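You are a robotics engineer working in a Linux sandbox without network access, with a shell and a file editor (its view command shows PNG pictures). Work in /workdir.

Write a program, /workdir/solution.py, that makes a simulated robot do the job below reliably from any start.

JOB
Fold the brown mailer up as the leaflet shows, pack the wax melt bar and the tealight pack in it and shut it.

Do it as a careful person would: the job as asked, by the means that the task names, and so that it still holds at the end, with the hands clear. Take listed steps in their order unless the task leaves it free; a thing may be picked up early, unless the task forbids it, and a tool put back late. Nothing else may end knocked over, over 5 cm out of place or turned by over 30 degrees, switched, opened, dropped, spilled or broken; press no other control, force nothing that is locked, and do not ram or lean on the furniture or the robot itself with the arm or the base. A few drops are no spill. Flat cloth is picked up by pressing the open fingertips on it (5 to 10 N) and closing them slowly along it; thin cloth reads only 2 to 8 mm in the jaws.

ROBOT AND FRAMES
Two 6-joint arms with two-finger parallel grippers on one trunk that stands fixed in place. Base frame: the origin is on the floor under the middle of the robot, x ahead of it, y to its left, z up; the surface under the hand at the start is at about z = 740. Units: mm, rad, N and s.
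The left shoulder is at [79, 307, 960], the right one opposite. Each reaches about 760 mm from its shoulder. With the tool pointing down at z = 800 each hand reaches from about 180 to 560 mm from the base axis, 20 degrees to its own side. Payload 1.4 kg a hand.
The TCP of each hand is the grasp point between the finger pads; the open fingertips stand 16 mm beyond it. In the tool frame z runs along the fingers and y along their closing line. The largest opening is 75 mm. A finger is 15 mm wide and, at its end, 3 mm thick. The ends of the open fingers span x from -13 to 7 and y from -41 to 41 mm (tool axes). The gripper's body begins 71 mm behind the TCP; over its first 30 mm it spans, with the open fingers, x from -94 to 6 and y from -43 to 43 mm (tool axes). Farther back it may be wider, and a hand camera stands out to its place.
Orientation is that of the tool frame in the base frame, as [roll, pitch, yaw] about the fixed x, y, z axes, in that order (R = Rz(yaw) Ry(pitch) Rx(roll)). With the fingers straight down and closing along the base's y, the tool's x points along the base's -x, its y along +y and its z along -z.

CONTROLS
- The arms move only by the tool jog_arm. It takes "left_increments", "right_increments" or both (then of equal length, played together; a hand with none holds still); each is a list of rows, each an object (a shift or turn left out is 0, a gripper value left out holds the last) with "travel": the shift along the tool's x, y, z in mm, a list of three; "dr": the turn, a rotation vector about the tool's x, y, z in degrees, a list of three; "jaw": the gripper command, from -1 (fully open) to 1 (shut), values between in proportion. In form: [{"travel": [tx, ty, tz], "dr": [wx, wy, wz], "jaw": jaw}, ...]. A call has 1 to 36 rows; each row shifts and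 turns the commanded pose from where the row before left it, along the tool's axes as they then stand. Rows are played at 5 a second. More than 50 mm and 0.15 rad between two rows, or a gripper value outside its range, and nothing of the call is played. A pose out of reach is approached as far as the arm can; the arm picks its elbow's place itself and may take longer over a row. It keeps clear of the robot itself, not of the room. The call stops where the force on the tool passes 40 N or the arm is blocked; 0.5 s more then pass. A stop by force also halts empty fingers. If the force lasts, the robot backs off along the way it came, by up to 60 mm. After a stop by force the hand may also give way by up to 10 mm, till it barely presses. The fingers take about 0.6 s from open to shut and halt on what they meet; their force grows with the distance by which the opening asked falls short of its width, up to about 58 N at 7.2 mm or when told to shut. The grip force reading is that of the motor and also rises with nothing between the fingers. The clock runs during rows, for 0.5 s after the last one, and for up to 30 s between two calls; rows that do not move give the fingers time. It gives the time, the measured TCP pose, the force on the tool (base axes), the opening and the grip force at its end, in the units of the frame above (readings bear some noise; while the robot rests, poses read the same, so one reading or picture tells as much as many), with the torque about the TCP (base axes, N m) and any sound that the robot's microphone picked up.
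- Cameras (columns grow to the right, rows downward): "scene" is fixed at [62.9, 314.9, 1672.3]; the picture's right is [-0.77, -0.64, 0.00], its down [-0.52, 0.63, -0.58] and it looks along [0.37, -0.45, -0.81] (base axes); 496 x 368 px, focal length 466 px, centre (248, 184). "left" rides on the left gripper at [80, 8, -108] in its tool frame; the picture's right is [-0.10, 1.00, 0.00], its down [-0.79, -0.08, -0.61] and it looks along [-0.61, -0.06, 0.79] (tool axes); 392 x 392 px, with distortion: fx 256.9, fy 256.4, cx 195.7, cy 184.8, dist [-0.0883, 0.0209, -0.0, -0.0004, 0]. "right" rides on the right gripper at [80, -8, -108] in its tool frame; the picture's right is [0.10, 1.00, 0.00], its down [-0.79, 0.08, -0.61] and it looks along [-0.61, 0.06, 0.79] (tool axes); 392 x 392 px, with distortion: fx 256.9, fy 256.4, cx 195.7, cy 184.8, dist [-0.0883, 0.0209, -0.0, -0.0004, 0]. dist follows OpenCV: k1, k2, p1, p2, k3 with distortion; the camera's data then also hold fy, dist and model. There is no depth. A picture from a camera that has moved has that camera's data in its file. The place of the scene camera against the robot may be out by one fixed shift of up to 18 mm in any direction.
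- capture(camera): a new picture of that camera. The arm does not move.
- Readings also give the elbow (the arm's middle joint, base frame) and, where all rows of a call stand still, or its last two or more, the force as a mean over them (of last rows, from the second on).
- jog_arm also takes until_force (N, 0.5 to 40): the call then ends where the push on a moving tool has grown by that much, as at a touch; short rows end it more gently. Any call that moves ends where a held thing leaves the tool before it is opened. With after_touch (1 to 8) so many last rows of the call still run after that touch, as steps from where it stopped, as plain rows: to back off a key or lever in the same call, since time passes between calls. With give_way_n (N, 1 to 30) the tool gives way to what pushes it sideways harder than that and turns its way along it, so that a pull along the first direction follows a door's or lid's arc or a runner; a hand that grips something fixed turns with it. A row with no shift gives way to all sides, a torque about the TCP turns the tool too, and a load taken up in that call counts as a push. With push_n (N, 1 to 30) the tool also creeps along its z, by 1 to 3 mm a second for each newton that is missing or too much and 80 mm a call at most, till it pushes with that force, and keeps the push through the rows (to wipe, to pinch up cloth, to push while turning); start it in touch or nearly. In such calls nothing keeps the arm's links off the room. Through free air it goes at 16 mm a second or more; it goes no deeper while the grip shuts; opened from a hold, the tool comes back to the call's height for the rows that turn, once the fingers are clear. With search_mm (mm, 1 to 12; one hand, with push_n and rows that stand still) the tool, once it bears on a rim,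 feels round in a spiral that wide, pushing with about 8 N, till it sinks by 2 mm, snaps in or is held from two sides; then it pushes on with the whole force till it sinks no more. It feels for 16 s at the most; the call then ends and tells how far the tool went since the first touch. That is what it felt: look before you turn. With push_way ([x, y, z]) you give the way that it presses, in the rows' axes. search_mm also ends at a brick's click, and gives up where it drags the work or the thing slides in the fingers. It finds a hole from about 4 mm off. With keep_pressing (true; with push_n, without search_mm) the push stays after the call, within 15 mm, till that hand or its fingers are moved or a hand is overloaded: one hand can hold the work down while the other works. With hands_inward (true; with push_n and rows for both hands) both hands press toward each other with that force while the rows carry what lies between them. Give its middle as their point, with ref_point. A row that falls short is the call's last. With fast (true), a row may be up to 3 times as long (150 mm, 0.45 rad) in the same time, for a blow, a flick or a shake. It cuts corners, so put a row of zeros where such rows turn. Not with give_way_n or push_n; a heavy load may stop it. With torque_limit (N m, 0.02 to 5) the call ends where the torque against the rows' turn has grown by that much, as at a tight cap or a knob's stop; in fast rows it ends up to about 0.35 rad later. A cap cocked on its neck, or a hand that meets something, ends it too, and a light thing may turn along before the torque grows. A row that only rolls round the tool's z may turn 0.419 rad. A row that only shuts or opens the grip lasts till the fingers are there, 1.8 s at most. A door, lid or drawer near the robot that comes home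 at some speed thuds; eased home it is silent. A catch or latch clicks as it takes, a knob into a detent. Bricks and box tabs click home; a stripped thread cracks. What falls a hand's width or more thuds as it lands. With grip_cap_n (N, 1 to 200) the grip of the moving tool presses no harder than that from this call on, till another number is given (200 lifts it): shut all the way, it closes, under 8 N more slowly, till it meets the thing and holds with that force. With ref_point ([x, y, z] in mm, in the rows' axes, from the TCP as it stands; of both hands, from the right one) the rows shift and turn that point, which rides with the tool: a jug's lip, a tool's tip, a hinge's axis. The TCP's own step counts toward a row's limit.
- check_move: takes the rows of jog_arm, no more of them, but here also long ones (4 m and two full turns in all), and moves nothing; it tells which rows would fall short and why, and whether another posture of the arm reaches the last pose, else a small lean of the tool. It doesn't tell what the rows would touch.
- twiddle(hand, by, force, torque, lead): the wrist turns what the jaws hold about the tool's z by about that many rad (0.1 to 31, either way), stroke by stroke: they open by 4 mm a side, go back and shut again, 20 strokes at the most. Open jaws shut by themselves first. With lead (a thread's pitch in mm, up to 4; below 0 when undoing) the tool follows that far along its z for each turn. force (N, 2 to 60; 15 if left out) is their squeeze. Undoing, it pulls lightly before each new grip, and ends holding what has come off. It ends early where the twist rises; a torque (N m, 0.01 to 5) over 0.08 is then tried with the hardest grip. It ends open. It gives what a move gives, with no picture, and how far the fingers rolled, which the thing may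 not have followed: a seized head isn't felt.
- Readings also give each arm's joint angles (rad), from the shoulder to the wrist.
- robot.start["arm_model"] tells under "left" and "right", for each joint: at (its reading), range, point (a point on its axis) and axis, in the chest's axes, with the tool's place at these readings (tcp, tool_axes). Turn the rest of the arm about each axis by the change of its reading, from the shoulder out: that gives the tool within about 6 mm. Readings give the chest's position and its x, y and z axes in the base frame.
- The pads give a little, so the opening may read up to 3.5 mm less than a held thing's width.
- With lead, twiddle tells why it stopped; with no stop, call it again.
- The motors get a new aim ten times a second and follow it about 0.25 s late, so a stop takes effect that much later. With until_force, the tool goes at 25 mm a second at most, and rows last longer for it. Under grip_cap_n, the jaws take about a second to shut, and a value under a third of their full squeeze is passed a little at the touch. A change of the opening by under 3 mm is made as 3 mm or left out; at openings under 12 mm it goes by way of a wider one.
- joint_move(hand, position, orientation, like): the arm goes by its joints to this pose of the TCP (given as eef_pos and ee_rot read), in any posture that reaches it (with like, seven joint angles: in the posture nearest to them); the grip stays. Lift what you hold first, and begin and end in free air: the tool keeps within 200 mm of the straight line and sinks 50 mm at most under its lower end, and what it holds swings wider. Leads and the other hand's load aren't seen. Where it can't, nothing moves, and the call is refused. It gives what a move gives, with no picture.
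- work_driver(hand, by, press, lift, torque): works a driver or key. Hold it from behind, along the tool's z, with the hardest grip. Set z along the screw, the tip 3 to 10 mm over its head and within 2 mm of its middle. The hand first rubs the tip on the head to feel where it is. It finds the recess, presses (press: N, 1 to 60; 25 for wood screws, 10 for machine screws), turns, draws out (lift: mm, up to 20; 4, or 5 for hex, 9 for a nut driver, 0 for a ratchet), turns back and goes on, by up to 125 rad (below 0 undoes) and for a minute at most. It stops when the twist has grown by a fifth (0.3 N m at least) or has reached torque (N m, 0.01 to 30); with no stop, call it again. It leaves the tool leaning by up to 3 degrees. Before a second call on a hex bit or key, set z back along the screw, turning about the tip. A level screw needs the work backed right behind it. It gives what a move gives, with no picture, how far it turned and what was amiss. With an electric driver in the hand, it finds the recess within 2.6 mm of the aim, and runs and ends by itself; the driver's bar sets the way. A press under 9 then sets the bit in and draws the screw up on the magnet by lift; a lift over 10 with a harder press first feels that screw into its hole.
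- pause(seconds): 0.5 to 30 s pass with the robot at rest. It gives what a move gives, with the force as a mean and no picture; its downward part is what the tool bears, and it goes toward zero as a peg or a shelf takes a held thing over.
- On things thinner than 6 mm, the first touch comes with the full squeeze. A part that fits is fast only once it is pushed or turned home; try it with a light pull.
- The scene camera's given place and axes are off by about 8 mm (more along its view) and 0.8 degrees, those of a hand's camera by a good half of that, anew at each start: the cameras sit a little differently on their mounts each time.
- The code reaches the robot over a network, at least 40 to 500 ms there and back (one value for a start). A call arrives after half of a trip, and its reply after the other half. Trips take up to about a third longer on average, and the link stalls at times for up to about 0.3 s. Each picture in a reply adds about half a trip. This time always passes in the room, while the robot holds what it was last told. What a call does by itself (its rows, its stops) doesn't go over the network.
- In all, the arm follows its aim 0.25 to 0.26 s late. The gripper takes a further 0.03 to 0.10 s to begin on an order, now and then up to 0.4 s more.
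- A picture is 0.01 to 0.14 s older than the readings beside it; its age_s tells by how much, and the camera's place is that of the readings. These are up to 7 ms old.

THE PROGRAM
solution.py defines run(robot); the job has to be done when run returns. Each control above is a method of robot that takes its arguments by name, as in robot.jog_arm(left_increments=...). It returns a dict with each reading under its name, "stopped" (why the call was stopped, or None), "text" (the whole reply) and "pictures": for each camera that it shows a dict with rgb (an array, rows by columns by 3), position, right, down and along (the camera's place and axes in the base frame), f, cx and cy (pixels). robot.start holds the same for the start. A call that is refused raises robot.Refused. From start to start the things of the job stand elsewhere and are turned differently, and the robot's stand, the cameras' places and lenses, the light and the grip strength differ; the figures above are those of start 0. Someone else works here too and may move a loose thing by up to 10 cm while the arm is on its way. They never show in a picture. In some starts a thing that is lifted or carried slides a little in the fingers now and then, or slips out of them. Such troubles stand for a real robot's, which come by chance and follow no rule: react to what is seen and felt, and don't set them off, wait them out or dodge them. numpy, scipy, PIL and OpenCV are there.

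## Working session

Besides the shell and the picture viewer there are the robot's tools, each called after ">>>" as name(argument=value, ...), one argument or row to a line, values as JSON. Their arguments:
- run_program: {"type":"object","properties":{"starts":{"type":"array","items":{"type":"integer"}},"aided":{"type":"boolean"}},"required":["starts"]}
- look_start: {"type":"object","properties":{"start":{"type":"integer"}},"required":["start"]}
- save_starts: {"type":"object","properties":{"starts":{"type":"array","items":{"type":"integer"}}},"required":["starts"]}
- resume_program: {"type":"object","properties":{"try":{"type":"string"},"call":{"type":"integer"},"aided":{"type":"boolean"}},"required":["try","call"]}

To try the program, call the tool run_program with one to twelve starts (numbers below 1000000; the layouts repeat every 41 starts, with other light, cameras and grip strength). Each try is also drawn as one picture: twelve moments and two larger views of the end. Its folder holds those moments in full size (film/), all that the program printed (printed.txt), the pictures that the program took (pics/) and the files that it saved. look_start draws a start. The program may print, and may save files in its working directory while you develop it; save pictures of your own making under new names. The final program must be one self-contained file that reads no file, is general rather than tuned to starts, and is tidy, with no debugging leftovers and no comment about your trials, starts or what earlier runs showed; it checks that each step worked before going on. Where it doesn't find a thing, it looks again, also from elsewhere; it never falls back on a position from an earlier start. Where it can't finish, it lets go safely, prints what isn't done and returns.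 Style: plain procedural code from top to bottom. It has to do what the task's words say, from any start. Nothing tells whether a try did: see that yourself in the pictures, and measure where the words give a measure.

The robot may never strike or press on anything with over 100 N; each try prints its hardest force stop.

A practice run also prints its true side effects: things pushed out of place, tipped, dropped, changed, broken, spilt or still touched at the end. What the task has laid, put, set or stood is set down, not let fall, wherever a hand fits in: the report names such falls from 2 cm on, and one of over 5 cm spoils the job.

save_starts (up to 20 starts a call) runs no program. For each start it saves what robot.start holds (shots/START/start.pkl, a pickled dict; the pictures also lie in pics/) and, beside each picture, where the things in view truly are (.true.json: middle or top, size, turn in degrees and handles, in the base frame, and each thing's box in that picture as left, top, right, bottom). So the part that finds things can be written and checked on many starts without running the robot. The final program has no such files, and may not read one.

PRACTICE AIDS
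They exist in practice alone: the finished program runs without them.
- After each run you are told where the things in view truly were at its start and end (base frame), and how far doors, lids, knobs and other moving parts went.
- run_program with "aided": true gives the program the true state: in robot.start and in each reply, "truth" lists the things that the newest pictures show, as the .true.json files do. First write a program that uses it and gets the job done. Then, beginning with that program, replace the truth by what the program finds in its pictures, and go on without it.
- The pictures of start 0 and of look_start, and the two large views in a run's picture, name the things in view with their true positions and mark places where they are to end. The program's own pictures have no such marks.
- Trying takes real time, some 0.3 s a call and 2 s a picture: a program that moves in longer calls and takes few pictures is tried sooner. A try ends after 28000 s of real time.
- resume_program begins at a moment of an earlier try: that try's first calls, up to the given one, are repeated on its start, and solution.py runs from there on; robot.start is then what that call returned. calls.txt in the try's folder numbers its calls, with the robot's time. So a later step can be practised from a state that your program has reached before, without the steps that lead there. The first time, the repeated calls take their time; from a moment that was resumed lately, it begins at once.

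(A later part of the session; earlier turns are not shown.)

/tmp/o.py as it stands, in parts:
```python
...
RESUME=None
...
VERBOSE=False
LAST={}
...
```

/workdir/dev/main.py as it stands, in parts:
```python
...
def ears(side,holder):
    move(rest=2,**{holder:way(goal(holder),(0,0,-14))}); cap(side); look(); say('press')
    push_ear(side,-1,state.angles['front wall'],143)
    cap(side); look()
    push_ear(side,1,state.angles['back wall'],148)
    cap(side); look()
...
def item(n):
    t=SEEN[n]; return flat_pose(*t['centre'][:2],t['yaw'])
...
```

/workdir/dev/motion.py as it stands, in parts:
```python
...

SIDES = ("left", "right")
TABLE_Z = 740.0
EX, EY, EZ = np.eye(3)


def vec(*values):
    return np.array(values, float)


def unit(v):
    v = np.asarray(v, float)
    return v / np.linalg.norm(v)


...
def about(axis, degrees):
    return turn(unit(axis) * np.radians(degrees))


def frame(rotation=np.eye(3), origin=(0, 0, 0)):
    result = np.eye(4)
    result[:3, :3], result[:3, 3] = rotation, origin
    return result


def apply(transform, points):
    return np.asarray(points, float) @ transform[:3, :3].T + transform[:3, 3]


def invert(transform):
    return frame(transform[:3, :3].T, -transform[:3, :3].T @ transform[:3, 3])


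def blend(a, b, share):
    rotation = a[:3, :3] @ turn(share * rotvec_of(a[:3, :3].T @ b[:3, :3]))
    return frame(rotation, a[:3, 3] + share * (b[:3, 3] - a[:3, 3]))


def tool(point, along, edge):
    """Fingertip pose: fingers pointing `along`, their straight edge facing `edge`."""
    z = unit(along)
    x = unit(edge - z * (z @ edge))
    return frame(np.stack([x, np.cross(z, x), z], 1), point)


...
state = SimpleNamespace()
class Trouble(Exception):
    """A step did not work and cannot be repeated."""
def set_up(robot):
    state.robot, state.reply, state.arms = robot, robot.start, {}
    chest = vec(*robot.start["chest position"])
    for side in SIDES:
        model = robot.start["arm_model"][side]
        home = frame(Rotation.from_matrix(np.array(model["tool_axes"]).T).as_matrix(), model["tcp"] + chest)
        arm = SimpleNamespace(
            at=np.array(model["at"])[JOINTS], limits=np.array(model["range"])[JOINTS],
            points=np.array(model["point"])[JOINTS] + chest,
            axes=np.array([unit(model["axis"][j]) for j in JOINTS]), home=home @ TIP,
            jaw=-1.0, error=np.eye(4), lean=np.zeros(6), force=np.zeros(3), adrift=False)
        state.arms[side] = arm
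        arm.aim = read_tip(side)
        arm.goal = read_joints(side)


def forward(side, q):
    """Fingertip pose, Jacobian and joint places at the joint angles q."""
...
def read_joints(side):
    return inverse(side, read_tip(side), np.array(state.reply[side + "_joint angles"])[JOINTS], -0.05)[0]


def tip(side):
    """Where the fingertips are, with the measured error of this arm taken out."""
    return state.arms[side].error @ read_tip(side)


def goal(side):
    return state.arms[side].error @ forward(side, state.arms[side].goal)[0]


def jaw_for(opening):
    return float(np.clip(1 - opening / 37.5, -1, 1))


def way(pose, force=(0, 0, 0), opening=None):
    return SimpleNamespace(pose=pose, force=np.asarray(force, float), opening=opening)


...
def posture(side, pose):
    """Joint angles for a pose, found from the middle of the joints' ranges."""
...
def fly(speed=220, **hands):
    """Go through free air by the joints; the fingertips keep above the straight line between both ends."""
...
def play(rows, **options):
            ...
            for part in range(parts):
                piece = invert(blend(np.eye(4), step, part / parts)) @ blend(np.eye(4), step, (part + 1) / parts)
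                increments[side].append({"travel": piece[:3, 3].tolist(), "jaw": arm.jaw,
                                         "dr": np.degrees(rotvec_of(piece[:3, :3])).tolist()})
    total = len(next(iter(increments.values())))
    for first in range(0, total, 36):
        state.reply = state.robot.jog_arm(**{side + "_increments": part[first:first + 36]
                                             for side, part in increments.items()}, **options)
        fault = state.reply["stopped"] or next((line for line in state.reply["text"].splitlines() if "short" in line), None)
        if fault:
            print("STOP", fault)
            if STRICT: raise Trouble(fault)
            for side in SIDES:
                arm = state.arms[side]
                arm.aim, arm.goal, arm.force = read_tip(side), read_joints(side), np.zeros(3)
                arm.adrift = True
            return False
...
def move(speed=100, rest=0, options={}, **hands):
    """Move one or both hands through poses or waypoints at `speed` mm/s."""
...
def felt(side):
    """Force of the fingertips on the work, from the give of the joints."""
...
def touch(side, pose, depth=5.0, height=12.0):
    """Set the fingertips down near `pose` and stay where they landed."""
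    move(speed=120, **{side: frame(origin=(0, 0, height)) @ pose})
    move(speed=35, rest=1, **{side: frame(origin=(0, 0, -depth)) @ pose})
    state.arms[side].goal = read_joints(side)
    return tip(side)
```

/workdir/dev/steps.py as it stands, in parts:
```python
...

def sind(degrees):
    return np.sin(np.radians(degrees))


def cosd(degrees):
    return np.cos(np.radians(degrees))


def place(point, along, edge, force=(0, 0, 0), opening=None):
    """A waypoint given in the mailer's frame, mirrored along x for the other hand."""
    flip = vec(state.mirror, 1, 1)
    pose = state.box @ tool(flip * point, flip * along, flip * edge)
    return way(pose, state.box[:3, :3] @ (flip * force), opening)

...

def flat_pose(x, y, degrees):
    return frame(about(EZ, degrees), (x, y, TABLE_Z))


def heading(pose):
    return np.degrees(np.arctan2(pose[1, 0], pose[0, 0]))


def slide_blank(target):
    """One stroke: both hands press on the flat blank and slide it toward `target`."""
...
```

```bash
cd /workdir/dev; mkdir -p old; mv e[0-9]*.py t[0-9].py steps_old.py old/; cp steps.py main.py old/; cat > job.py <<'E'

# ---------------------------------------------------------------- places on the mailer
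# The mailer's frame has its origin under the middle of the base, y toward the lid and z up.

def place(point, along, edge, force=(0, 0, 0), opening=None, side="right"):
    """A waypoint given in the mailer's frame; for the left hand x is mirrored."""
    flip = vec(SIGN[side], 1, 1)
    return way(state.box @ tool(flip * point, flip * along, flip * edge), state.box[:3, :3] @ (flip * force), opening)


def where(side):
    return apply(invert(state.box), tip(side)[:3, 3])


def slope(degrees, end=BACK):
    """The direction up a front or back wall that stands at this angle."""
    return vec(0, end * cosd(degrees), sind(degrees))


def on_wall(x, degrees, radius, end):
    return vec(x, end * HALF_DEPTH, 1.5) + radius * slope(degrees, end)


def swung(side, pose, point, axis, degrees):
    """The pose turned about a line of the mailer's frame."""
    flip = vec(SIGN[side], 1, 1)
    hinge = state.box @ frame(origin=flip * point)
    return hinge @ frame(about(flip * axis, SIGN[side] * degrees)) @ invert(hinge) @ pose


def both(make):
    return {side: make(side) for side in SIDES}


def hold_down(side, y, elevation, end, force=16):
    """Press the flat card onto the table with shut fingers."""
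    point, along = vec(0, y, 3), -slope(elevation, end)
    move(speed=160, **{side: place(point - 70 * along, along, -EX, opening=0)})
    move(rest=1, **{side: way(touch(side, place(point, along, -EX).pose), -force * EZ)})


def ease_off(side):
    """Let the push of a hand die away where it stands."""
    state.arms[side].goal = read_joints(side)
    move(rest=2, **{side: goal(side)})


def back_off(side, distance, opening=None):
    ease_off(side)
    pose = goal(side)
    move(speed=140, **{side: [way(pose, opening=opening)] * (1 if opening is None else 3) + [pose @ frame(origin=(0, 0, -distance))]})


# ---------------------------------------------------------------- the flat blank, with its lid to the left

def slide_blank(target):
    """One stroke: both hands press on the flat blank and slide it toward `target`."""
    middle, press = vec(0, 60, 0), 6
    swing = wrap(heading(target) - heading(state.box))
    swing /= np.ceil(abs(swing) / 55 + 1e-6)

    def blank(share):
        centre = (1 - share) * apply(state.box, middle) + share * apply(target, middle)
        return flat_pose(*centre[:2], heading(state.box) + share * swing) @ frame(origin=-middle)

    def hand(side, share, height=0, force=(0, 0, 0)):
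        return way(tool(apply(blank(share), grips[side]) + height * EZ, vec(0.25, 0.25 * SIGN[side], -1), -EX), force, 0)

    spots = np.array([(x, y, 3) for x in range(-190, 191, 10) for y in range(-90, 251, 10) if abs(x) <= 55 or abs(y) <= 30], float)
    x, y, z = apply(blank(0.5), middle)
    grips = both(lambda side: spots[np.argmin(np.linalg.norm(apply(blank(0.5), spots) - (min(x, 430), y - 110 * SIGN[side], z), axis=1))])
    move(speed=200, **both(lambda side: [hand(side, 0, 70), hand(side, 0, 12)]))
    move(speed=35, rest=1, **both(lambda side: hand(side, 0, -4)))
    grips = both(lambda side: apply(invert(blank(0)), tip(side)[:3, 3]))
    paths = both(lambda side: [hand(side, 0, 0, -press * EZ)])
    for side in SIDES:
        for share in np.linspace(0.1, 1, 10):
            along = unit(apply(blank(share), grips[side]) - apply(blank(share - 0.1), grips[side]))
            paths[side].append(hand(side, share, 0, press * (0.4 * along - EZ)))
    move(speed=70, rest=1, **paths)
    for side in SIDES:
        state.arms[side].goal = read_joints(side)
    move(speed=200, **both(lambda side: [goal(side), frame(origin=(0, 0, 140)) @ goal(side)]))
    expect(box=blank(1), mm=25, degrees=12)


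def bring_blank():
    target = flat_pose(WORK_X, state.middle - 75, 5)
    for _ in range(8):
        if abs(wrap(heading(state.box) - 5)) < 10 and np.linalg.norm((state.box - target)[:2, 3]) < 22:
            return
        slide_blank(target)
        look()
    raise Trouble("the blank does not slide to where both hands reach it")


def lift_edge(push, top):
    """Push on the tuck flap's edge with one open finger of the left hand and carry it up by friction."""
    gap, lean = 60, 8
    lengths = vec(WALL, LID, FLAP)

    def finger(y, z, degrees, force=(0, 0, 0)):
        return place(vec(0, y, z) + gap / 2 * slope(degrees, FRONT), -slope(90 - degrees), -EX, force, gap)

    def contact():
        return (where("left") - gap / 2 * slope(lean, FRONT))[1:]

    edge = HALF_DEPTH + lengths.sum()
    move(speed=160, left=[finger(edge + 12, max(contact()[1], 40), lean), finger(edge + 11, 20, lean)])
    touch("left", finger(edge + 10, 0, lean).pose, depth=4)
    y, z = contact()
    move(speed=20, rest=1, left=[finger(y, z, lean, (0, -force, -3)) for force in np.linspace(0, 8, 5)])
    move(speed=20, left=finger(contact()[0], z, lean, (0, -push, -2)))
    y, path = contact()[0] - lengths.sum(), []
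    for root in np.arange(1.5, top + 0.1, 1.5):
        bends = np.cumsum([root, 1.15 * root, 0.4 * min(root, 16)])
        point = vec(y + lengths @ cosd(bends), z + lengths @ sind(bends))
        path.append(finger(*point, lean + bends[2], -push * slope(bends[2]) + (0.8 + root / 12) * slope(bends[2] + 90)))
    move(speed=60, rest=top // 3, left=path)
    move(speed=150, left=finger(*point + vec(32, 0), lean + bends[2]))


def lift_lid():
    """Bend the lid up a little, so that a finger can get under it."""
    move(speed=160, right=place(vec(0, -40, 100), -slope(56, FRONT), -EX, opening=0), left=place(vec(0, 255, 130), -slope(82), -EX, opening=60))
    look()
    hold_down("right", -6, 56, FRONT)
    for attempt in range(4):
        lift_edge(5 + attempt, 9)
        lift_edge(7.5 + attempt, 21)
        expect(mm=3, degrees=2, back=(4, 4), lid=(4, 4), flap=(2, 3))
        look()
        if corner("flap", (0, FLAP_TIP))[2] > 10:
            return
    raise Trouble("the lid does not come off the table")


def scoop(radius, degrees, end, force=0.0):
    """Shut fingers that come from behind the lid, at a place measured from the front or back crease."""
    point = vec(0, end * HALF_DEPTH, 1.5) + radius * slope(degrees)
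    return place(point, -slope(np.interp(point[2], (5, 40), (42, 35))), -EX, force * slope(degrees + 90), 0)


def reach_under(edge, depth=14):
    move(speed=140, left=[scoop(edge + 55, 20, BACK), scoop(edge + 35, 7, BACK), scoop(edge + 20, 0.5, BACK)])
    move(speed=50, left=scoop(edge - depth, 0.5, BACK))


def bend_wall(side, end, start, peak, hold, beyond=0.0, radius=47):
    """Push a wall or the tuck flap over from outside and keep it there while the crease sets."""
    def finger(degrees, force=0.0):
        point = on_wall(0, degrees, radius, end) - 5 * slope(degrees + 90, end) + beyond * EY
        return place(point, -slope(42 if degrees < 40 else 38, end), -EX, force * slope(degrees + 90, end), 0)

    force = peak / 25
    move(speed=70, **{side: [finger(a, force * a / peak) for a in np.linspace(start, peak, 8)]})
    for _ in range(2):
        behind = (goal(side) - tip(side))[:3, 3] @ state.box[:3, :3] @ slope(peak + 90, end)
        force += np.clip(0.25 * behind, -3, 3)
        move(rest=2 * hold, **{side: finger(peak, force)})
    peek('peak')
    move(speed=80, **{side: [finger(a) for a in np.linspace(peak - 10, 45, 6)]})


def crease_flap():
    reach_under(WALL + LID + FLAP, 18)
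    back_off("right", 40)
    hold_down("right", 178, 48, FRONT, 14)
    bend_wall("left", BACK, 8, 122, 3, WALL + LID, 42)
    back_off("right", 90)
    back_off("left", 90)
    expect(mm=5, degrees=3, back=(3, 3), lid=(2, 3), flap=(65, 15))
    look()
    if state.angles["flap"] < 45:
        raise Trouble("the tuck flap is not creased")


def start_front_crease():
    """With the front wall held on the table, swing the rest of the blank up about the front crease."""
    hold_down("right", -78, 50, FRONT)
    reach_under(WALL + LID)
    move(speed=110, left=[scoop(radius, degrees, FRONT, force) for radius, degrees, force in
                          ((245, 10, 1), (240, 22, 1), (225, 35, 1), (190, 48, 1), (130, 58, 1.5), (82, 64, 2.5))])
    move(speed=60, rest=8, left=scoop(80, 80, FRONT, 3))
    move(speed=110, left=[scoop(90, 55, FRONT), scoop(150, 35, FRONT), scoop(245, 12, FRONT), scoop(330, 10, FRONT)])
    move(speed=30, right=[goal("right"), place(on_wall(0, 50, 30, FRONT) + 4 * EZ, -slope(60, FRONT), -EX)])
    move(speed=140, right=[place(vec(0, -85, 85), -slope(60, FRONT), -EX), place(vec(0, -150, 80), -slope(45, FRONT), -EX)],
         left=[place(vec(0, 300, 200), -slope(50), -EX), place(vec(0, 70, 170), -slope(75), -EX)])
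    expect(mm=10, degrees=6, front=(35, 15), back=(3, 4), lid=(2, 4))
    look()
    if state.angles["front"] < 15:
        raise Trouble("the front wall does not come off the table")


def raise_front_wall():
    hold_down("left", 30, 75, BACK)
    move(speed=100, right=[place(vec(0, -135, 20), -slope(42, FRONT), -EX, opening=0), place(vec(0, -100, 8), -slope(42, FRONT), -EX)])
    bend_wall("right", FRONT, 25, 152, 8)
    back_off("left", 150)
    back_off("right", 70)
    expect(mm=6, degrees=4, front=(84, 12))
    look()
    if state.angles["front"] < 70:
        raise Trouble("the front wall does not stay up")


def raise_back_wall():
    move(speed=160, right=[place(vec(0, -110, 130), -slope(55, FRONT), -EX), place(vec(0, -35, 100), -slope(70, FRONT), -EX)],
         left=[place(vec(0, 220, 230), -slope(50), -EX), place(vec(0, 300, 130), -slope(35), -EX)])
    hold_down("right", -5, 70, FRONT)
    expect(mm=3, degrees=2, front=(None, 5))
    look()
    reach_under(WALL + LID)
    move(speed=100, left=[scoop(145, degrees, BACK, 1) for degrees in (12, 24, 36, 48)]
         + [scoop(120, 56, BACK, 1.5), scoop(90, 62, BACK, 2), scoop(76, 32, BACK, 1), scoop(50, 50, BACK, 1.5)])
    bend_wall("left", BACK, 60, 108, 3)
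    back_off("right", 130)
    move(speed=160, left=[scoop(170, 25, BACK), scoop(260, 40, BACK)])
    expect(mm=8, degrees=5, front=(None, 5), back=(59, 10), lid=(8, 10), flap=(None, 5))
    look()
    if state.angles["back"] < 45:
        raise Trouble("the back wall does not stay up")


# ---------------------------------------------------------------- turning the lid away from the robot

def front_pinch(side, radius, lean, opening=None):
    """Fingers astride the front wall, leaning toward their own side."""
    degrees = state.angles["front"]
    along = -cosd(lean) * slope(degrees, FRONT) - sind(lean) * EX
    return place(on_wall(48 if lean else 35, degrees, radius, FRONT), along, EX if lean else -EX, opening=opening, side=side)


def pinch_front(side, lean):
    move(speed=150, **{side: [front_pinch(side, 135, lean, 40), front_pinch(side, 95, lean)]})
    look()
    move(speed=70, rest=1, **{side: [front_pinch(side, 75, lean), front_pinch(side, 38, lean)]})
    move(rest=4, **{side: front_pinch(side, 38, lean, 0)})
    if not 1.0 < opening_of(side) < 6:
        raise Trouble("the %s hand missed the front wall" % side)


def carry_box(side, target):
    """Slide the pinched mailer to another place on the table."""
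    grip = invert(state.box) @ goal(side)
    raised = frame(origin=(0, 0, 3))
    move(speed=90, **{side: [raised @ blend(state.box, target, share) @ grip for share in np.linspace(0, 1, 7)] + [target @ grip]})
    expect(box=target, mm=10, degrees=6, front=(None, 6))


def turn_mailer():
    pinch_front("right", 0)
    move(speed=200, left=tool(vec(330, state.middle + 330, 960), vec(0.2, -0.2, -1), -EX))
    carry_box("right", flat_pose(WORK_X + 5, state.middle, -62))
    back_off("right", 70, 40)
    move(speed=200, right=tool(vec(330, state.middle - 260, 900), vec(0.2, 0.4, -1), -EX))
    look()
    pinch_front("left", 30)
    carry_box("left", flat_pose(WORK_X + 5, state.middle, -90))


# ---------------------------------------------------------------- ears and side walls

def side_finger(side, point, elevation, lean=25, force=(0, 0, 0), gap=0):
    """The inner fingertip of a hand that comes from its own side, leaning away from the lid."""
    down = vec(-cosd(elevation), 0, -sind(elevation))
    middle = vec(*point) + gap / 2 * vec(sind(elevation), 0, -cosd(elevation))
    return place(middle, cosd(lean) * down + sind(lean) * EY, -EY, force, gap, side)


def push_ear(side, end, peak):
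    name = "front" if end == FRONT else "back"

    def finger(degrees, radius=36, force=0.0):
        inward = slope(state.angles[name] + 90, end)
        out, ahead = cosd(degrees) * EX + sind(degrees) * inward, cosd(degrees) * inward - sind(degrees) * EX
        point = on_wall(84.9, state.angles[name], 30, end) + radius * out - 5 * ahead
        return side_finger(side, point, 32, 20 + 10 * end, -force * EX)

    move(speed=150, **{side: [finger(-10, 85), finger(-16, 50), finger(-20)]})
    move(speed=50, rest=30, **{side: [finger(a, force=max(0, a - 30) / 60) for a in np.linspace(0, peak, 8)]})
    peek('peak')
    move(speed=90, **{side: [finger(a) for a in np.linspace(peak - 15, 50, 4)] + [finger(30, 80), side_finger(side, (190, -20, 100), 45)]})
    expect(mm=4, degrees=3, **{name: (None, 5), f"{side} {name} ear": (83, 15)})
    look()
    if state.angles[f"{side} {name} ear"] < 65:
        raise Trouble(f"the {side} {name} ear does not stay in")


def fold_ears(side):
    holder = OTHER[side]
    move(speed=150, rest=2, **{holder: way(goal(holder), -14 * EZ), side: side_finger(side, (190, -20, 100), 45)})
    look()
    push_ear(side, FRONT, 143)
    push_ear(side, BACK, 148)


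def fold_right_ears():
    fold_ears("right")


def change_hands():
    move(speed=150, right=side_finger("right", (150, -30, 140), 70))
    pinch_front("right", 30)
    back_off("left", 90, 40)
    expect(mm=4, degrees=3, front=(None, 5))


def fold_left_ears():
    fold_ears("left")


def raise_side(side):
    """The other hand tips the mailer, so that this one gets under the side wall and can push it up."""
    holder = OTHER[side]
    held = goal(holder)
    move(speed=120, **{holder: [way(held, -3 * EZ), way(swung(side, held, vec(-88, 0, 0), EY, -9), -3 * EZ)],
                       side: [side_finger(side, (250, 0, 75), 40), side_finger(side, (243, 0, 40), 40)]})
    peek('tipped')
    move(speed=70, **{side: [side_finger(side, (236, 0, 16), 40), side_finger(side, (203, 0, 16), 40)]})
    move(speed=60, **{holder: [way(held), way(held, -14 * EZ)], side: side_finger(side, (195, 0, 30), 38)})
    move(speed=80, **{side: [side_finger(side, (160, 0, 45), 35), side_finger(side, (120, 0, 48), 35)]})
    move(speed=60, rest=10, **{side: side_finger(side, (92, 0, 48), 35, force=-2 * EX)})
    move(speed=100, **{side: [side_finger(side, (130, 0, 40), 35), side_finger(side, (200, 0, 50), 35)]})
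    expect(mm=6, degrees=4, front=(None, 5), back=(None, 4), **{side + " outer": (50, 15), side + " top": (2, 4), side + " inner": (2, 4)})
    look()
    if state.angles[side + " outer"] < 35:
        raise Trouble(f"the {side} side wall does not stay up")


def raise_left_side():
    raise_side("left")
    held, angle = goal("right"), state.angles["front"]
    hinge = on_wall(0, 0, 0, FRONT)
    move(speed=40, rest=5, right=way(swung("right", held, hinge, EX, angle - 95), -10 * EZ))
    move(speed=40, right=swung("right", held, hinge, EX, angle - 87))
    back_off("right", 90, 40)
    expect(mm=5, degrees=3, front=(85, 4))
    look()


def ear_pinch(wall, height, force=(0, 0, 0), opening=None):
    """The right hand's fingers astride the right back ear."""
    return place(on_wall(87, wall, height, BACK) + 27 * slope(wall + 90), -slope(wall + 28), -EY, force, opening)


def lid_finger(side, point, lid, elevation, swing=0, gap=0, push=(0, 0, 0)):
    """The front fingertip at (across, up the lid, off its inner face); the hand comes from its own side."""
    axes = np.stack([EX, slope(90 + lid), slope(180 + lid)], 1)
    back = vec(cosd(elevation) * cosd(swing), sind(elevation), cosd(elevation) * sind(swing))
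    middle = vec(*point) - gap / 2 * vec(-sind(swing), 0, cosd(swing))
    return place(on_wall(0, 90, WALL, BACK) + axes @ middle, -axes @ back, -axes[:, 1], axes @ push, gap, side)


def square_back_wall():
    """The right hand holds the back wall upright by its ear while the left one bends the lid out of the way."""
    wall = state.angles["back"]
    move(speed=150, right=[ear_pinch(wall, 140, opening=40), ear_pinch(wall, 90)])
    look()
    wall = state.angles["back"]
    move(speed=60, rest=1, right=[ear_pinch(wall, 75), ear_pinch(wall, 30)])
    move(rest=4, right=ear_pinch(wall, 30, opening=0))
    if not 1.0 < opening_of("right") < 6:
        raise Trouble("the right hand missed the back ear")
    move(speed=50, rest=2, right=[ear_pinch(a, 30, -3 * k * EZ) for k, a in enumerate(np.linspace(wall, 103, 5))])
    expect(mm=6, degrees=4, back=(92, 8), **{"right back ear": (90, 4)})
    look()

    def finger(lid, off=4):
        return lid_finger("left", (92, 58, off), lid, 35, 35, push=(0, 0, lid / 25))

    move(speed=150, left=[lid_finger("left", (150, 110, 70), 0, 35, 35), finger(0, 30)])
    move(speed=70, rest=12, left=[finger(a) for a in np.linspace(0, -66, 6)])
    peek('lid back')
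    move(speed=150, left=[finger(-33, 20), lid_finger("left", (170, 90, 60), 0, 35, 30), side_finger("left", (205, 0, 90), 40), side_finger("left", (200, 0, 50), 35)])
    command = 96
    for _ in range(4):
        move(speed=50, rest=2, right=ear_pinch(command, 30, -12 * EZ))
        expect(mm=4, degrees=3, back=(87, 6), lid=(-30, 12), **{"left lid wing": (0, 8)})
        look()
        if abs(state.angles["back"] - 86.5) < 2.5:
            return
        command += np.clip(86.5 - state.angles["back"], -8, 8)
    raise Trouble("the back wall cannot be held upright")


def straddle(side, inner, outer, down=0):
    """Open fingers with their tips at two places (x, z) of the side wall's cross-section."""
    across = vec(*outer) - inner
    elevation = 90 + np.degrees(np.arctan2(across[1], across[0]))
    return side_finger(side, (inner[0], -4, inner[1]), elevation, 25, -down * EZ, np.linalg.norm(across))


def astride(side, z, gap, down=0):
    return side_finger(side, (85 - gap / 2, -4, z), 90, 25, -down * EZ, gap)


def roll_side(side):
    """One finger keeps the outer wall upright while the other rolls the inner wall over the ears."""
    move(speed=70, **{side: [side_finger(side, (130, 0, 48), 35), side_finger(side, (102, 0, 48), 35)]})
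    move(speed=80, **{side: [side_finger(side, (108, 0, 70), 35, gap=20), side_finger(side, (112, 0, 100), 35, gap=60), straddle(side, (60, 106), (102, 44))]})
    move(speed=50, **{side: straddle(side, (36, 70), (96, 38), 1)})
    move(speed=40, **{side: [straddle(side, (38, 42), (93, 28), 2), straddle(side, (50, 22), (92, 17), 2), straddle(side, (58, 14), (91, 13))]})
    peek('rolled')


def seat_side(side):
    """Squeeze the double wall and rock it, so that the tab sweeps across its slot. True when it has clicked."""
    move(speed=30, rest=5, options=dict(grip_cap_n=200), **{side: astride(side, 17, 0)})
    ease_off(side)
    grip, pivot = goal(side), vec(abs(where(side)[0]), 0, 45)

    def rocked(degrees, down=0, gap=0):
        return way(swung(side, grip, pivot, EY, degrees), -down * EZ, gap)

    clicks = state.clicks
    for down in (0, 12, 16):
        move(rest=1, **{side: rocked(0, gap=14)})
        move(rest=5, options=dict(grip_cap_n=10), **{side: rocked(6)})
        for degrees in (6, 4.5, 3, 2, 1, 0, -1):
            if state.clicks == clicks:
                move(rest=1, **{side: rocked(degrees, down)})
        move(rest=1, **{side: rocked(0)})
        if state.clicks > clicks:
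            break
    peek('seated %d %d' % (down, degrees))
    move(rest=1, options=dict(grip_cap_n=200), **{side: astride(side, 24, 28)})
    expect(mm=5, degrees=3, front=(89, 3), back=(89, 3), **{side + " outer": (89.6, 1), side + " top": (82, 4), side + " inner": (97, 4),
                                                           side + " front ear": (89.5, 1), side + " back ear": (89.5, 1)})
    return state.clicks > clicks


def roll_left_side():
    roll_side("left")
    if not seat_side("left"):
        raise Trouble("the left side wall does not click home")


def raise_right_side():
    move(speed=70, left=astride("left", 30, 28))
    move(rest=4, left=astride("left", 30, 0))
    back_off("right", 90, 40)
    move(rest=1, left=astride("left", 30, 0, 12))
    fly(right=side_finger("right", (200, -10, 130), 50))
    look()
    raise_side("right")


def roll_right_side():
    roll_side("right")
    if not seat_side("right"):
        raise Trouble("the right side wall does not click home")
    ease_off("left")
    move(rest=3, **both(lambda side: way(goal(side), opening=30)))
    move(speed=120, **both(lambda side: [astride(side, 100, 30), side_finger(side, (220, -10, 140), 70)]))
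    look()


# ---------------------------------------------------------------- packing

def best_way_round(side, pose):
    """The pose or its half turn about the fingers, whichever keeps the wrist nearer the middle of its range."""
    choices = [pose, pose @ frame(about(EZ, 180))]
    found = [posture(side, choice) for choice in choices]
    return choices[int(np.argmin([miss + lean + abs(q[5]) for q, miss, lean in found]))]


def pack(side, name, floor):
    def above(pose, height):
        return frame(origin=(0, 0, height)) @ pose

    def grasp_of(item):
        return best_way_round(side, tool(item[:3, 3] + 8 * EZ, -EZ, item[:3, 0]))

    fly(**{side: way(above(grasp_of(state.items[name]), 120), opening=72)})
    look()
    grasp = grasp_of(state.items[name])
    move(speed=100, rest=1, **{side: [above(grasp, 50), grasp]})
    move(rest=6, options=dict(grip_cap_n=14), **{side: way(grasp, opening=0)})
    move(speed=130, **{side: above(grasp, 95)})
    down = best_way_round(side, place(vec(0, 0, floor + 8), -EZ, EX).pose)
    fly(speed=160, **{side: above(down, 92 - floor)})
    look()
    down = best_way_round(side, place(vec(0, 0, floor + 8), -EZ, EX).pose)
    move(speed=60, rest=1, **{side: [above(down, 80 - floor), above(down, -2)]})
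    peek('down')
    move(rest=2, **{side: way(goal(side), opening=50)})
    move(speed=100, options=dict(grip_cap_n=200), **{side: above(down, 110 - floor)})
    fly(**{side: side_finger(side, (220, -10, 140), 70)})
    expect(mm=6, degrees=3)
    look()


def pack_tealights():
    pack("right", "tealight pack", 3)


def pack_wax():
    pack("left", "wax melt bar", 22)


# ---------------------------------------------------------------- wings, tuck flap and lid

def wing_pinch(side, wing, radius=30, gap=0):
    point = vec(77 + radius * cosd(wing), 50 + 0.3 * (radius - 30), radius * sind(wing)) + gap / 2 * vec(-sind(wing), 0, cosd(wing))
    return lid_finger(side, point, state.angles["lid"], 14, wing, gap)


def wing_corner(side, x, off, gap=50, force=0, swing=6):
    """The front fingertip on the wing's outer face, the other one behind the lid."""
    return lid_finger(side, (x, 46 + 0.3 * (x - 56), off), state.angles["lid"], 21, swing, gap, -force * EX)


def crease_wings():
    """Both hands pinch the wings and turn them in, one after the other."""
    fly(**both(lambda side: wing_pinch(side, 8, 110, 50)))
    move(speed=100, **both(lambda side: wing_pinch(side, 8, 85, 50)))
    look()
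    move(speed=70, **both(lambda side: [wing_pinch(side, 8, 70, 50), wing_pinch(side, 8, 30, 50)]))
    move(rest=6, options=dict(grip_cap_n=12), **both(lambda side: wing_pinch(side, 8)))
    expect(box=flat_pose(WORK_X, np.clip(state.box[1, 3], -50, 50), -90), mm=8, degrees=4)
    move(speed=60, **both(lambda side: [wing_pinch(side, 25), wing_pinch(side, 45)]))
    for left, right in (((60, 75, 90, 102, 112), (45,) * 5), ((98, 84, 70, 58, 52, 52, 52), (45, 50, 60, 75, 90, 102, 112)), ((54, 56, 58, 58), (98, 84, 70, 60))):
        move(speed=100, rest=2, left=[wing_pinch("left", a) for a in left], right=[wing_pinch("right", a) for a in right])
        peek('wing')
    move(speed=110, options=dict(grip_cap_n=200),
         **both(lambda side: [wing_pinch(side, 58, gap=30)] * 3 + [wing_pinch(side, 56, 85, 30), wing_pinch(side, 30, 90, 50), wing_corner(side, 140, 29)]))
    expect(lid=(None, 4), flap=(None, 5), **{side + " lid wing": (57, 12) for side in SIDES})
    look()


def fold_wings():
    """Both hands push the wings in and clamp them flat on the lid, so that they stay past upright."""
    move(speed=50, **both(lambda side: [wing_corner(side, x, 30, force=force) for x, force in ((125, 0), (100, 0), (86, 1), (76, 2), (67, 2.5))]))
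    peek('in')
    move(speed=35, **both(lambda side: [wing_corner(side, 58, 29, 40, 2, 4), wing_corner(side, 56, 16, 20, 1, 2)]))
    move(speed=30, rest=20, options=dict(grip_cap_n=20), **both(lambda side: wing_corner(side, 56, 1.5, 0, swing=0)))
    peek('clamped')
    move(speed=70, options=dict(grip_cap_n=200), **both(lambda side: [wing_corner(side, 56, 30, 44), wing_corner(side, 66, 36), wing_corner(side, 140, 36)]))
    expect(mm=8, degrees=4, lid=(None, 4), flap=(None, 8), **{side + " lid wing": (98, 12) for side in SIDES})
    look()


def on_lid(lid, up, off=0.0):
    return on_wall(0, 90, WALL, BACK) + up * slope(90 + lid) + off * slope(lid)


def flap_finger(lid, flap, off=5, force=0, radius=36):
    point = on_lid(lid, LID) + radius * slope(90 + lid + flap) + off * slope(lid + flap)
    ahead = np.interp(lid + flap, (60, 170), (0.1, 0.62))
    return place(point + 2 * EX, -vec(0.5, -ahead, 0.72), -EY, -force * slope(lid + flap), 0)


def lid_pusher(lid, off=7, force=0):
    return place(on_lid(lid, 78, off) + 2 * EX, -vec(0.62, -0.05, 0.75), -EY, -force * slope(lid), 0, "left")


def shut_lid():
    """The right fingertip bends the tuck flap and guides it behind the front wall while the left one brings the lid down."""
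    lid, flap = state.angles["lid"], state.angles["flap"]
    move(speed=150, **both(lambda side: lid_finger(side, (170, 110, 30), lid, 30)))
    fly(right=flap_finger(lid, flap, 40), left=side_finger("left", (130, 20, 190), 50))
    look()
    move(speed=60, right=[flap_finger(lid, flap)] + [flap_finger(a, flap + b, force=1) for a, b in ((-12, 5), (2, 12), (14, 22), (22, 30))])
    peek('lid up')
    move(speed=100, left=[lid_pusher(22, 40), lid_pusher(22, 14)])
    stages = ((26, 94, 2), (35, 100, 2.5), (43, 112, 3), (50, 117, 3.3), (57, 117, 3.6), (65, 113, 4))
    move(speed=30, left=[lid_pusher(a, force=force) for a, b, force in stages],
         right=[flap_finger(a, b, force=(b - 60) / 20, radius=min(36, 86 - a)) for a, b, force in stages])
    peek('tucked')
    move(speed=60, left=lid_pusher(70, force=4), right=[flap_finger(65, 113, 25, radius=15), flap_finger(63, 115, 80, radius=-30)])
    move(speed=40, rest=10, left=[lid_pusher(78, force=5), lid_pusher(85, force=6), lid_pusher(91, force=8)])
    move(speed=60, left=[lid_pusher(90), lid_pusher(90, 110)])
    expect(mm=10, degrees=6, lid=(91, 4), flap=(88, 2), **{side + " lid wing": (None, 2) for side in SIDES})
    look()


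def survey():
    fly(**both(lambda side: way(tool(vec(330, -150 * SIGN[side], 960), vec(0.05, 0, -1), -EX), opening=0)))
    look()
    state.middle = np.mean([item[1, 3] for item in state.items.values()])


STEPS = [survey, bring_blank, lift_lid, crease_flap, start_front_crease, raise_front_wall, raise_back_wall, turn_mailer,
         fold_right_ears, change_hands, fold_left_ears, raise_left_side, square_back_wall, roll_left_side, raise_right_side,
         roll_right_side, pack_tealights, pack_wax, crease_wings, fold_wings, shut_lid]
E
cat > model.py <<'E'

# ---------------------------------------------------------------- the mailer

HALF_DEPTH, WALL, LID, FLAP = 51.5, 63.0, 99.6, 58.0
FLAP_TIP = HALF_DEPTH + WALL + LID + FLAP
FRONT, BACK = -1, 1
WORK_X = 405.0


def cut_panels():
    """Each panel's parent and its outline on the flat blank; the first two corners lie on its crease."""
    def symmetric(half):
        return [(-half[0][0], half[0][1])] + half + [(-x, y) for x, y in half[:0:-1]]

    panels = {"base": (None, symmetric([(88.2, -51.5), (88.2, 51.5)])),
              "front": ("base", [(-x, -y) for x, y in symmetric([(84.9, 51.5), (84.9, 114.5), (12, 114.5), (8, 106), (0.1, 103)])]),
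              "back": ("base", symmetric([(84.9, 51.5), (84.9, 114.5)])),
              "lid": ("back", symmetric([(77.1, 114.5), (77.1, 214.1)])),
              "flap": ("lid", symmetric([(72, 214.1), (72, 252), (66.5, 266.5), (52, 272)]))}
    ear = [(84.9, 113), (84.9, 55), (128, 55), (131.5, 59), (131.5, 97), (108, 111)]
    for side in SIDES:
        for name, parent, outline in (
                ("back ear", "back", ear), ("front ear", "front", [(x, -y) for x, y in ear[1::-1] + ear[:1:-1]]),
                ("outer", "base", [(88.2, 53), (88.2, -53), (151.3, -53), (151.3, 53)]),
                ("top", side + " outer", [(151.3, 51), (151.3, -51), (158.2, -51), (158.2, 51)]),
                ("inner", side + " top", [(158.2, 49), (158.2, -49), (219.3, -46), (219.3, 46)]),
                ("lid wing", "lid", [(77.1, 209), (77.1, 116), (90, 119), (105, 129), (120, 146), (130, 160), (130, 190)])):
            if side == "left":
                outline = [(-x, y) for x, y in outline[1::-1] + outline[:1:-1]]
            panels[f"{side} {name}"] = (parent, outline)
    return {name: (parent, np.array([(x, y, 1.5) for x, y in outline])) for name, (parent, outline) in panels.items()}


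PANELS = cut_panels()
HINGES = list(PANELS)[1:]


def fold(angles):
    """Where each panel is, in the mailer's frame, at these angles of the creases."""
    poses = {"base": np.eye(4)}
    for name in HINGES:
        parent, outline = PANELS[name]
        rotation = about(outline[1] - outline[0], angles[name])
        poses[name] = poses[parent] @ frame(rotation, outline[0] - rotation @ outline[0])
    return poses


def corner(name, point):
    return apply(fold(state.angles)[name], (*point, 1.5))
E
python3 - <<'E'
s=open('/workdir/dev/motion.py').read()
s=s.replace('''SIDES = ("left", "right")
''','''SIDES = ("left", "right")
SIGN = {"left": -1, "right": 1}
OTHER = {"left": "right", "right": "left"}
''')
s=s.replace('''def unit(v):''','''def sind(degrees):
    return np.sin(np.radians(degrees))


def cosd(degrees):
    return np.cos(np.radians(degrees))


def wrap(degrees):
    return (degrees + 180) % 360 - 180


def unit(v):''')
s=s.replace('''def tool(point, along, edge):''','''def flat_pose(x, y, degrees):
    return frame(about(EZ, degrees), (x, y, TABLE_Z))


def heading(pose):
    return np.degrees(np.arctan2(pose[1, 0], pose[0, 0]))


def tool(point, along, edge):''')
s=s.replace("state.robot, state.reply, state.arms = robot, robot.start, {}","state.robot, state.reply, state.arms, state.clicks = robot, robot.start, {}, 0")
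s=s.replace('''def jaw_for(opening):''','''def opening_of(side):
    return state.reply[side + "_opening"]


def jaw_for(opening):''')
s=s.replace('''        fault = state.reply["stopped"] or''','''        state.clicks += "click" in state.reply["text"]
        fault = state.reply["stopped"] or''')
open('/workdir/dev/motion.py','w').write(s)
E
cat > dbg.py <<'E'

# ---- development helpers
import pickle, time, base64
np.set_printoptions(precision=1,suppress=True,linewidth=200)
STRICT=False; VERBOSE=False; RESUME=None; PEEK=True
SEEN={}; MARKS={}; LAST={}; LOG=[]
def short(n):
    n=n.replace('brown mailer ','')
    return {'front wall':'front','back wall':'back','tuck flap':'flap'}.get(n,n.replace('wall top','top').replace(' wall',''))
class Counter:
    def __init__(s,robot,n): s.robot,s.n,s.start,s.Refused=robot,n,robot.start,robot.Refused
    def __getattr__(s,name):
        def call(**k):
            r=getattr(s.robot,name)(**k); s.n+=1
            for t in r.get('truth',[]): SEEN[short(t['name'])]=dict(t,call=s.n)
            for l in r.get('text','').splitlines():
                if any(w in l.lower() for w in ('sound','click','heard','thud')): print('SOUND',l)
            return r
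        return call
def begin(robot):
    if RESUME is None:
        set_up(robot); state.robot=Counter(robot,0); state.items={}; state.angles={h:0. for h in HINGES}
        for t in robot.start.get('truth',[]): SEEN[short(t['name'])]=dict(t,call=0)
        return None
    name,n,saved,seen=pickle.loads(base64.b64decode(RESUME))
    state.__dict__.update(saved); state.robot=Counter(robot,n); SEEN.update(seen)
    return name
def mark(name):
    saved={k:v for k,v in state.__dict__.items() if k!='robot'}
    saved['reply']={k:v for k,v in state.reply.items() if k not in('pictures','truth')}
    MARKS[name]=pickle.dumps((name,state.robot.n,saved,SEEN)); pickle.dump(MARKS,open('marks.pkl','wb'))
def true_box():
    t=SEEN['brown mailer']; return frame(about(EZ,t['yaw']),[t['centre'][0],t['centre'][1],740.])
def angles():
    ab=lambda n:''.join(w[0] for w in n.split()) if ' ' in n else n
    new={n:t['now'] for n,t in sorted(SEEN.items()) if 'now' in t and abs(t['now']-LAST.get(n,0))>1.9}; LAST.update(new)
    return ' '.join(f"{ab(n)}={v:.0f}" for n,v in new.items())
def pose_text():
    m=SEEN['brown mailer']; return '[%.0f %.0f y%.0f%s]'%(*m['centre'][:2],m['yaw'],' t%d'%m['tilt'] if m['tilt'] else '')
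def say(tag): print(' ',tag,pose_text(),angles())
def show(side,tag=''):
    B=state.box; t=invert(B)@tip(side); g=invert(B)@goal(side)
    print(f"{tag} {side[0]} goal",g[:3,3],'err',t[:3,3]-g[:3,3],'felt',B[:3,:3].T@felt(side),pose_text(),angles())
def peek(tag):
    if PEEK and 'truth' in state.robot.start: say(tag)
def cap(c):
    return state.robot.capture(camera=c)['pictures'][c]
E
cat > truth.py <<'E'
def expect(box=None,mm=0,degrees=0,**k):
    if box is not None: state.box=box
    state.expected=getattr(state,'expected',[])+[(box,mm,degrees,k)]
def look():
    pics={c:cap(c) for c in ('left','right','scene')}
    for p in pics.values(): p['rgb']=cv2.imencode('.png',np.ascontiguousarray(p['rgb']))[1]
    LOG.append(dict(step=state.step,call=state.robot.n,pics=pics,seen=dict(SEEN),expected=getattr(state,'expected',[]),reply={k:v for k,v in state.reply.items() if k not in('pictures','truth')},force={s:state.arms[s].force for s in SIDES}))
    state.expected=[]
    state.box=true_box(); state.angles.update({n:t['now'] for n,t in SEEN.items() if 'now' in t})
    for n in ('wax melt bar','tealight pack'): state.items[n]=flat_pose(*SEEN[n]['centre'][:2],SEEN[n]['yaw'])
    say('look')
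E
cat > loop.py <<'E'
def run(robot):
    name=begin(robot); names=[s.__name__ for s in STEPS]
    try:
        for s in STEPS[names.index(name) if name in names else 0:]:
            state.step=s.__name__; mark(s.__name__); print(s.__name__,'%.0f'%state.reply['time_s']); s()
        mark('end')
    except Trouble as t: print('TROUBLE',t)
    finally:
        if LOG: pickle.dump((LOG,{k:v for k,v in robot.start.items() if k!='truth'}),open('log.pkl','wb'))
E
cat > dry.py <<'E'
import pickle,sys,types,json,glob
for f in ('motion.py','model.py','dbg.py','job.py'): exec(open(f).read())
def play(rows,**o):
    for s in rows:
        state.arms[s].aim=rows[s][-1][0]
    return True
read_tip=lambda s: forward(s,state.arms[s].goal)[0] if hasattr(state.arms[s],'goal') else rt0(s)
E
sed -n '/^def read_tip/,/^def tip/p' motion.py
```

```text
def read_tip(side):
    rotation = Rotation.from_euler("xyz", state.reply[side + "_ee_rot"]).as_matrix()
    return frame(rotation, state.reply[side + "_eef_pos"]) @ TIP


def read_joints(side):
    return inverse(side, read_tip(side), np.array(state.reply[side + "_joint angles"])[JOINTS], -0.05)[0]


def tip(side):
```

```bash
cd /workdir/dev; ls -la; wc -l *.py; cat b.sh
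```

```text
total 152
drwxr-xr-x 3 agent agent  4096 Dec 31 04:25 .
drwxr-xr-x 8 agent agent  4096 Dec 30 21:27 ..
-rwxr-xr-x 1 agent agent   518 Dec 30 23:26 b.sh
-rw-r--r-- 1 agent agent  2453 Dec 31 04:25 dbg.py
-rw-r--r-- 1 agent agent   301 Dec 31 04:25 dry.py
-rw-r--r-- 1 agent agent    58 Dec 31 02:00 from.py
-rw-r--r-- 1 agent agent 27663 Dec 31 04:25 job.py
-rw-r--r-- 1 agent agent  1632 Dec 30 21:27 kin.py
-rwxr-xr-x 1 agent agent   210 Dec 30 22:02 last.sh
-rw-r--r-- 1 agent agent  1636 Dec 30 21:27 lib0.py
-rw-r--r-- 1 agent agent   439 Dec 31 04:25 loop.py
-rw-r--r-- 1 agent agent  4969 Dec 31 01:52 main.py
-rw-r--r-- 1 agent agent  2360 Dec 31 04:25 model.py
-rw-r--r-- 1 agent agent   824 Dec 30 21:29 mont.py
-rw-r--r-- 1 agent agent 12927 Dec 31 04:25 motion.py
-rw-r--r-- 1 agent agent   670 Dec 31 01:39 off.py
drwxr-xr-x 2 agent agent  4096 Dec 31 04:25 old
-rw-r--r-- 1 agent agent  1211 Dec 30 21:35 plot.py
-rw-r--r-- 1 agent agent 18104 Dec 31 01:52 steps.py
-rw-r--r-- 1 agent agent   794 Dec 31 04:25 truth.py
-rw-r--r-- 1 agent agent    58 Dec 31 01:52 upto.py
-rw-r--r-- 1 agent agent   797 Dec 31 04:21 v1.py
-rw-r--r-- 1 agent agent   539 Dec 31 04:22 v2.py
-rw-r--r-- 1 agent agent  1052 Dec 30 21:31 vis0.py
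   47 dbg.py
    7 dry.py
    1 from.py
  586 job.py
   35 kin.py
   34 lib0.py
    9 loop.py
   89 main.py
   49 model.py
   17 mont.py
  322 motion.py
   14 off.py
   19 plot.py
  374 steps.py
   11 truth.py
    1 upto.py
   13 v1.py
    9 v2.py
   20 vis0.py
 1657 total
#!/bin/bash
# usage: b.sh [-r run mark] files...
cd /workdir/dev
if [ "$1" = -r ]; then R=$(ls -d ../runs/$2*); M=$3; shift 3; cat "$@" > ../solution.py
python3 - $R $M <<'P'
import sys,pickle,base64,os,types
m=pickle.load(open(sys.argv[1]+'/marks.pkl','rb'))
if sys.argv[2] not in m: print('marks:',list(m)); sys.exit()
b=m[sys.argv[2]]; open('../solution.py','a').write('\nRESUME=%r\n'%base64.b64encode(b))
print('resume',os.path.basename(sys.argv[1]),'call',pickle.loads(b)[1])
P
else cat "$@" > ../solution.py; fi
```

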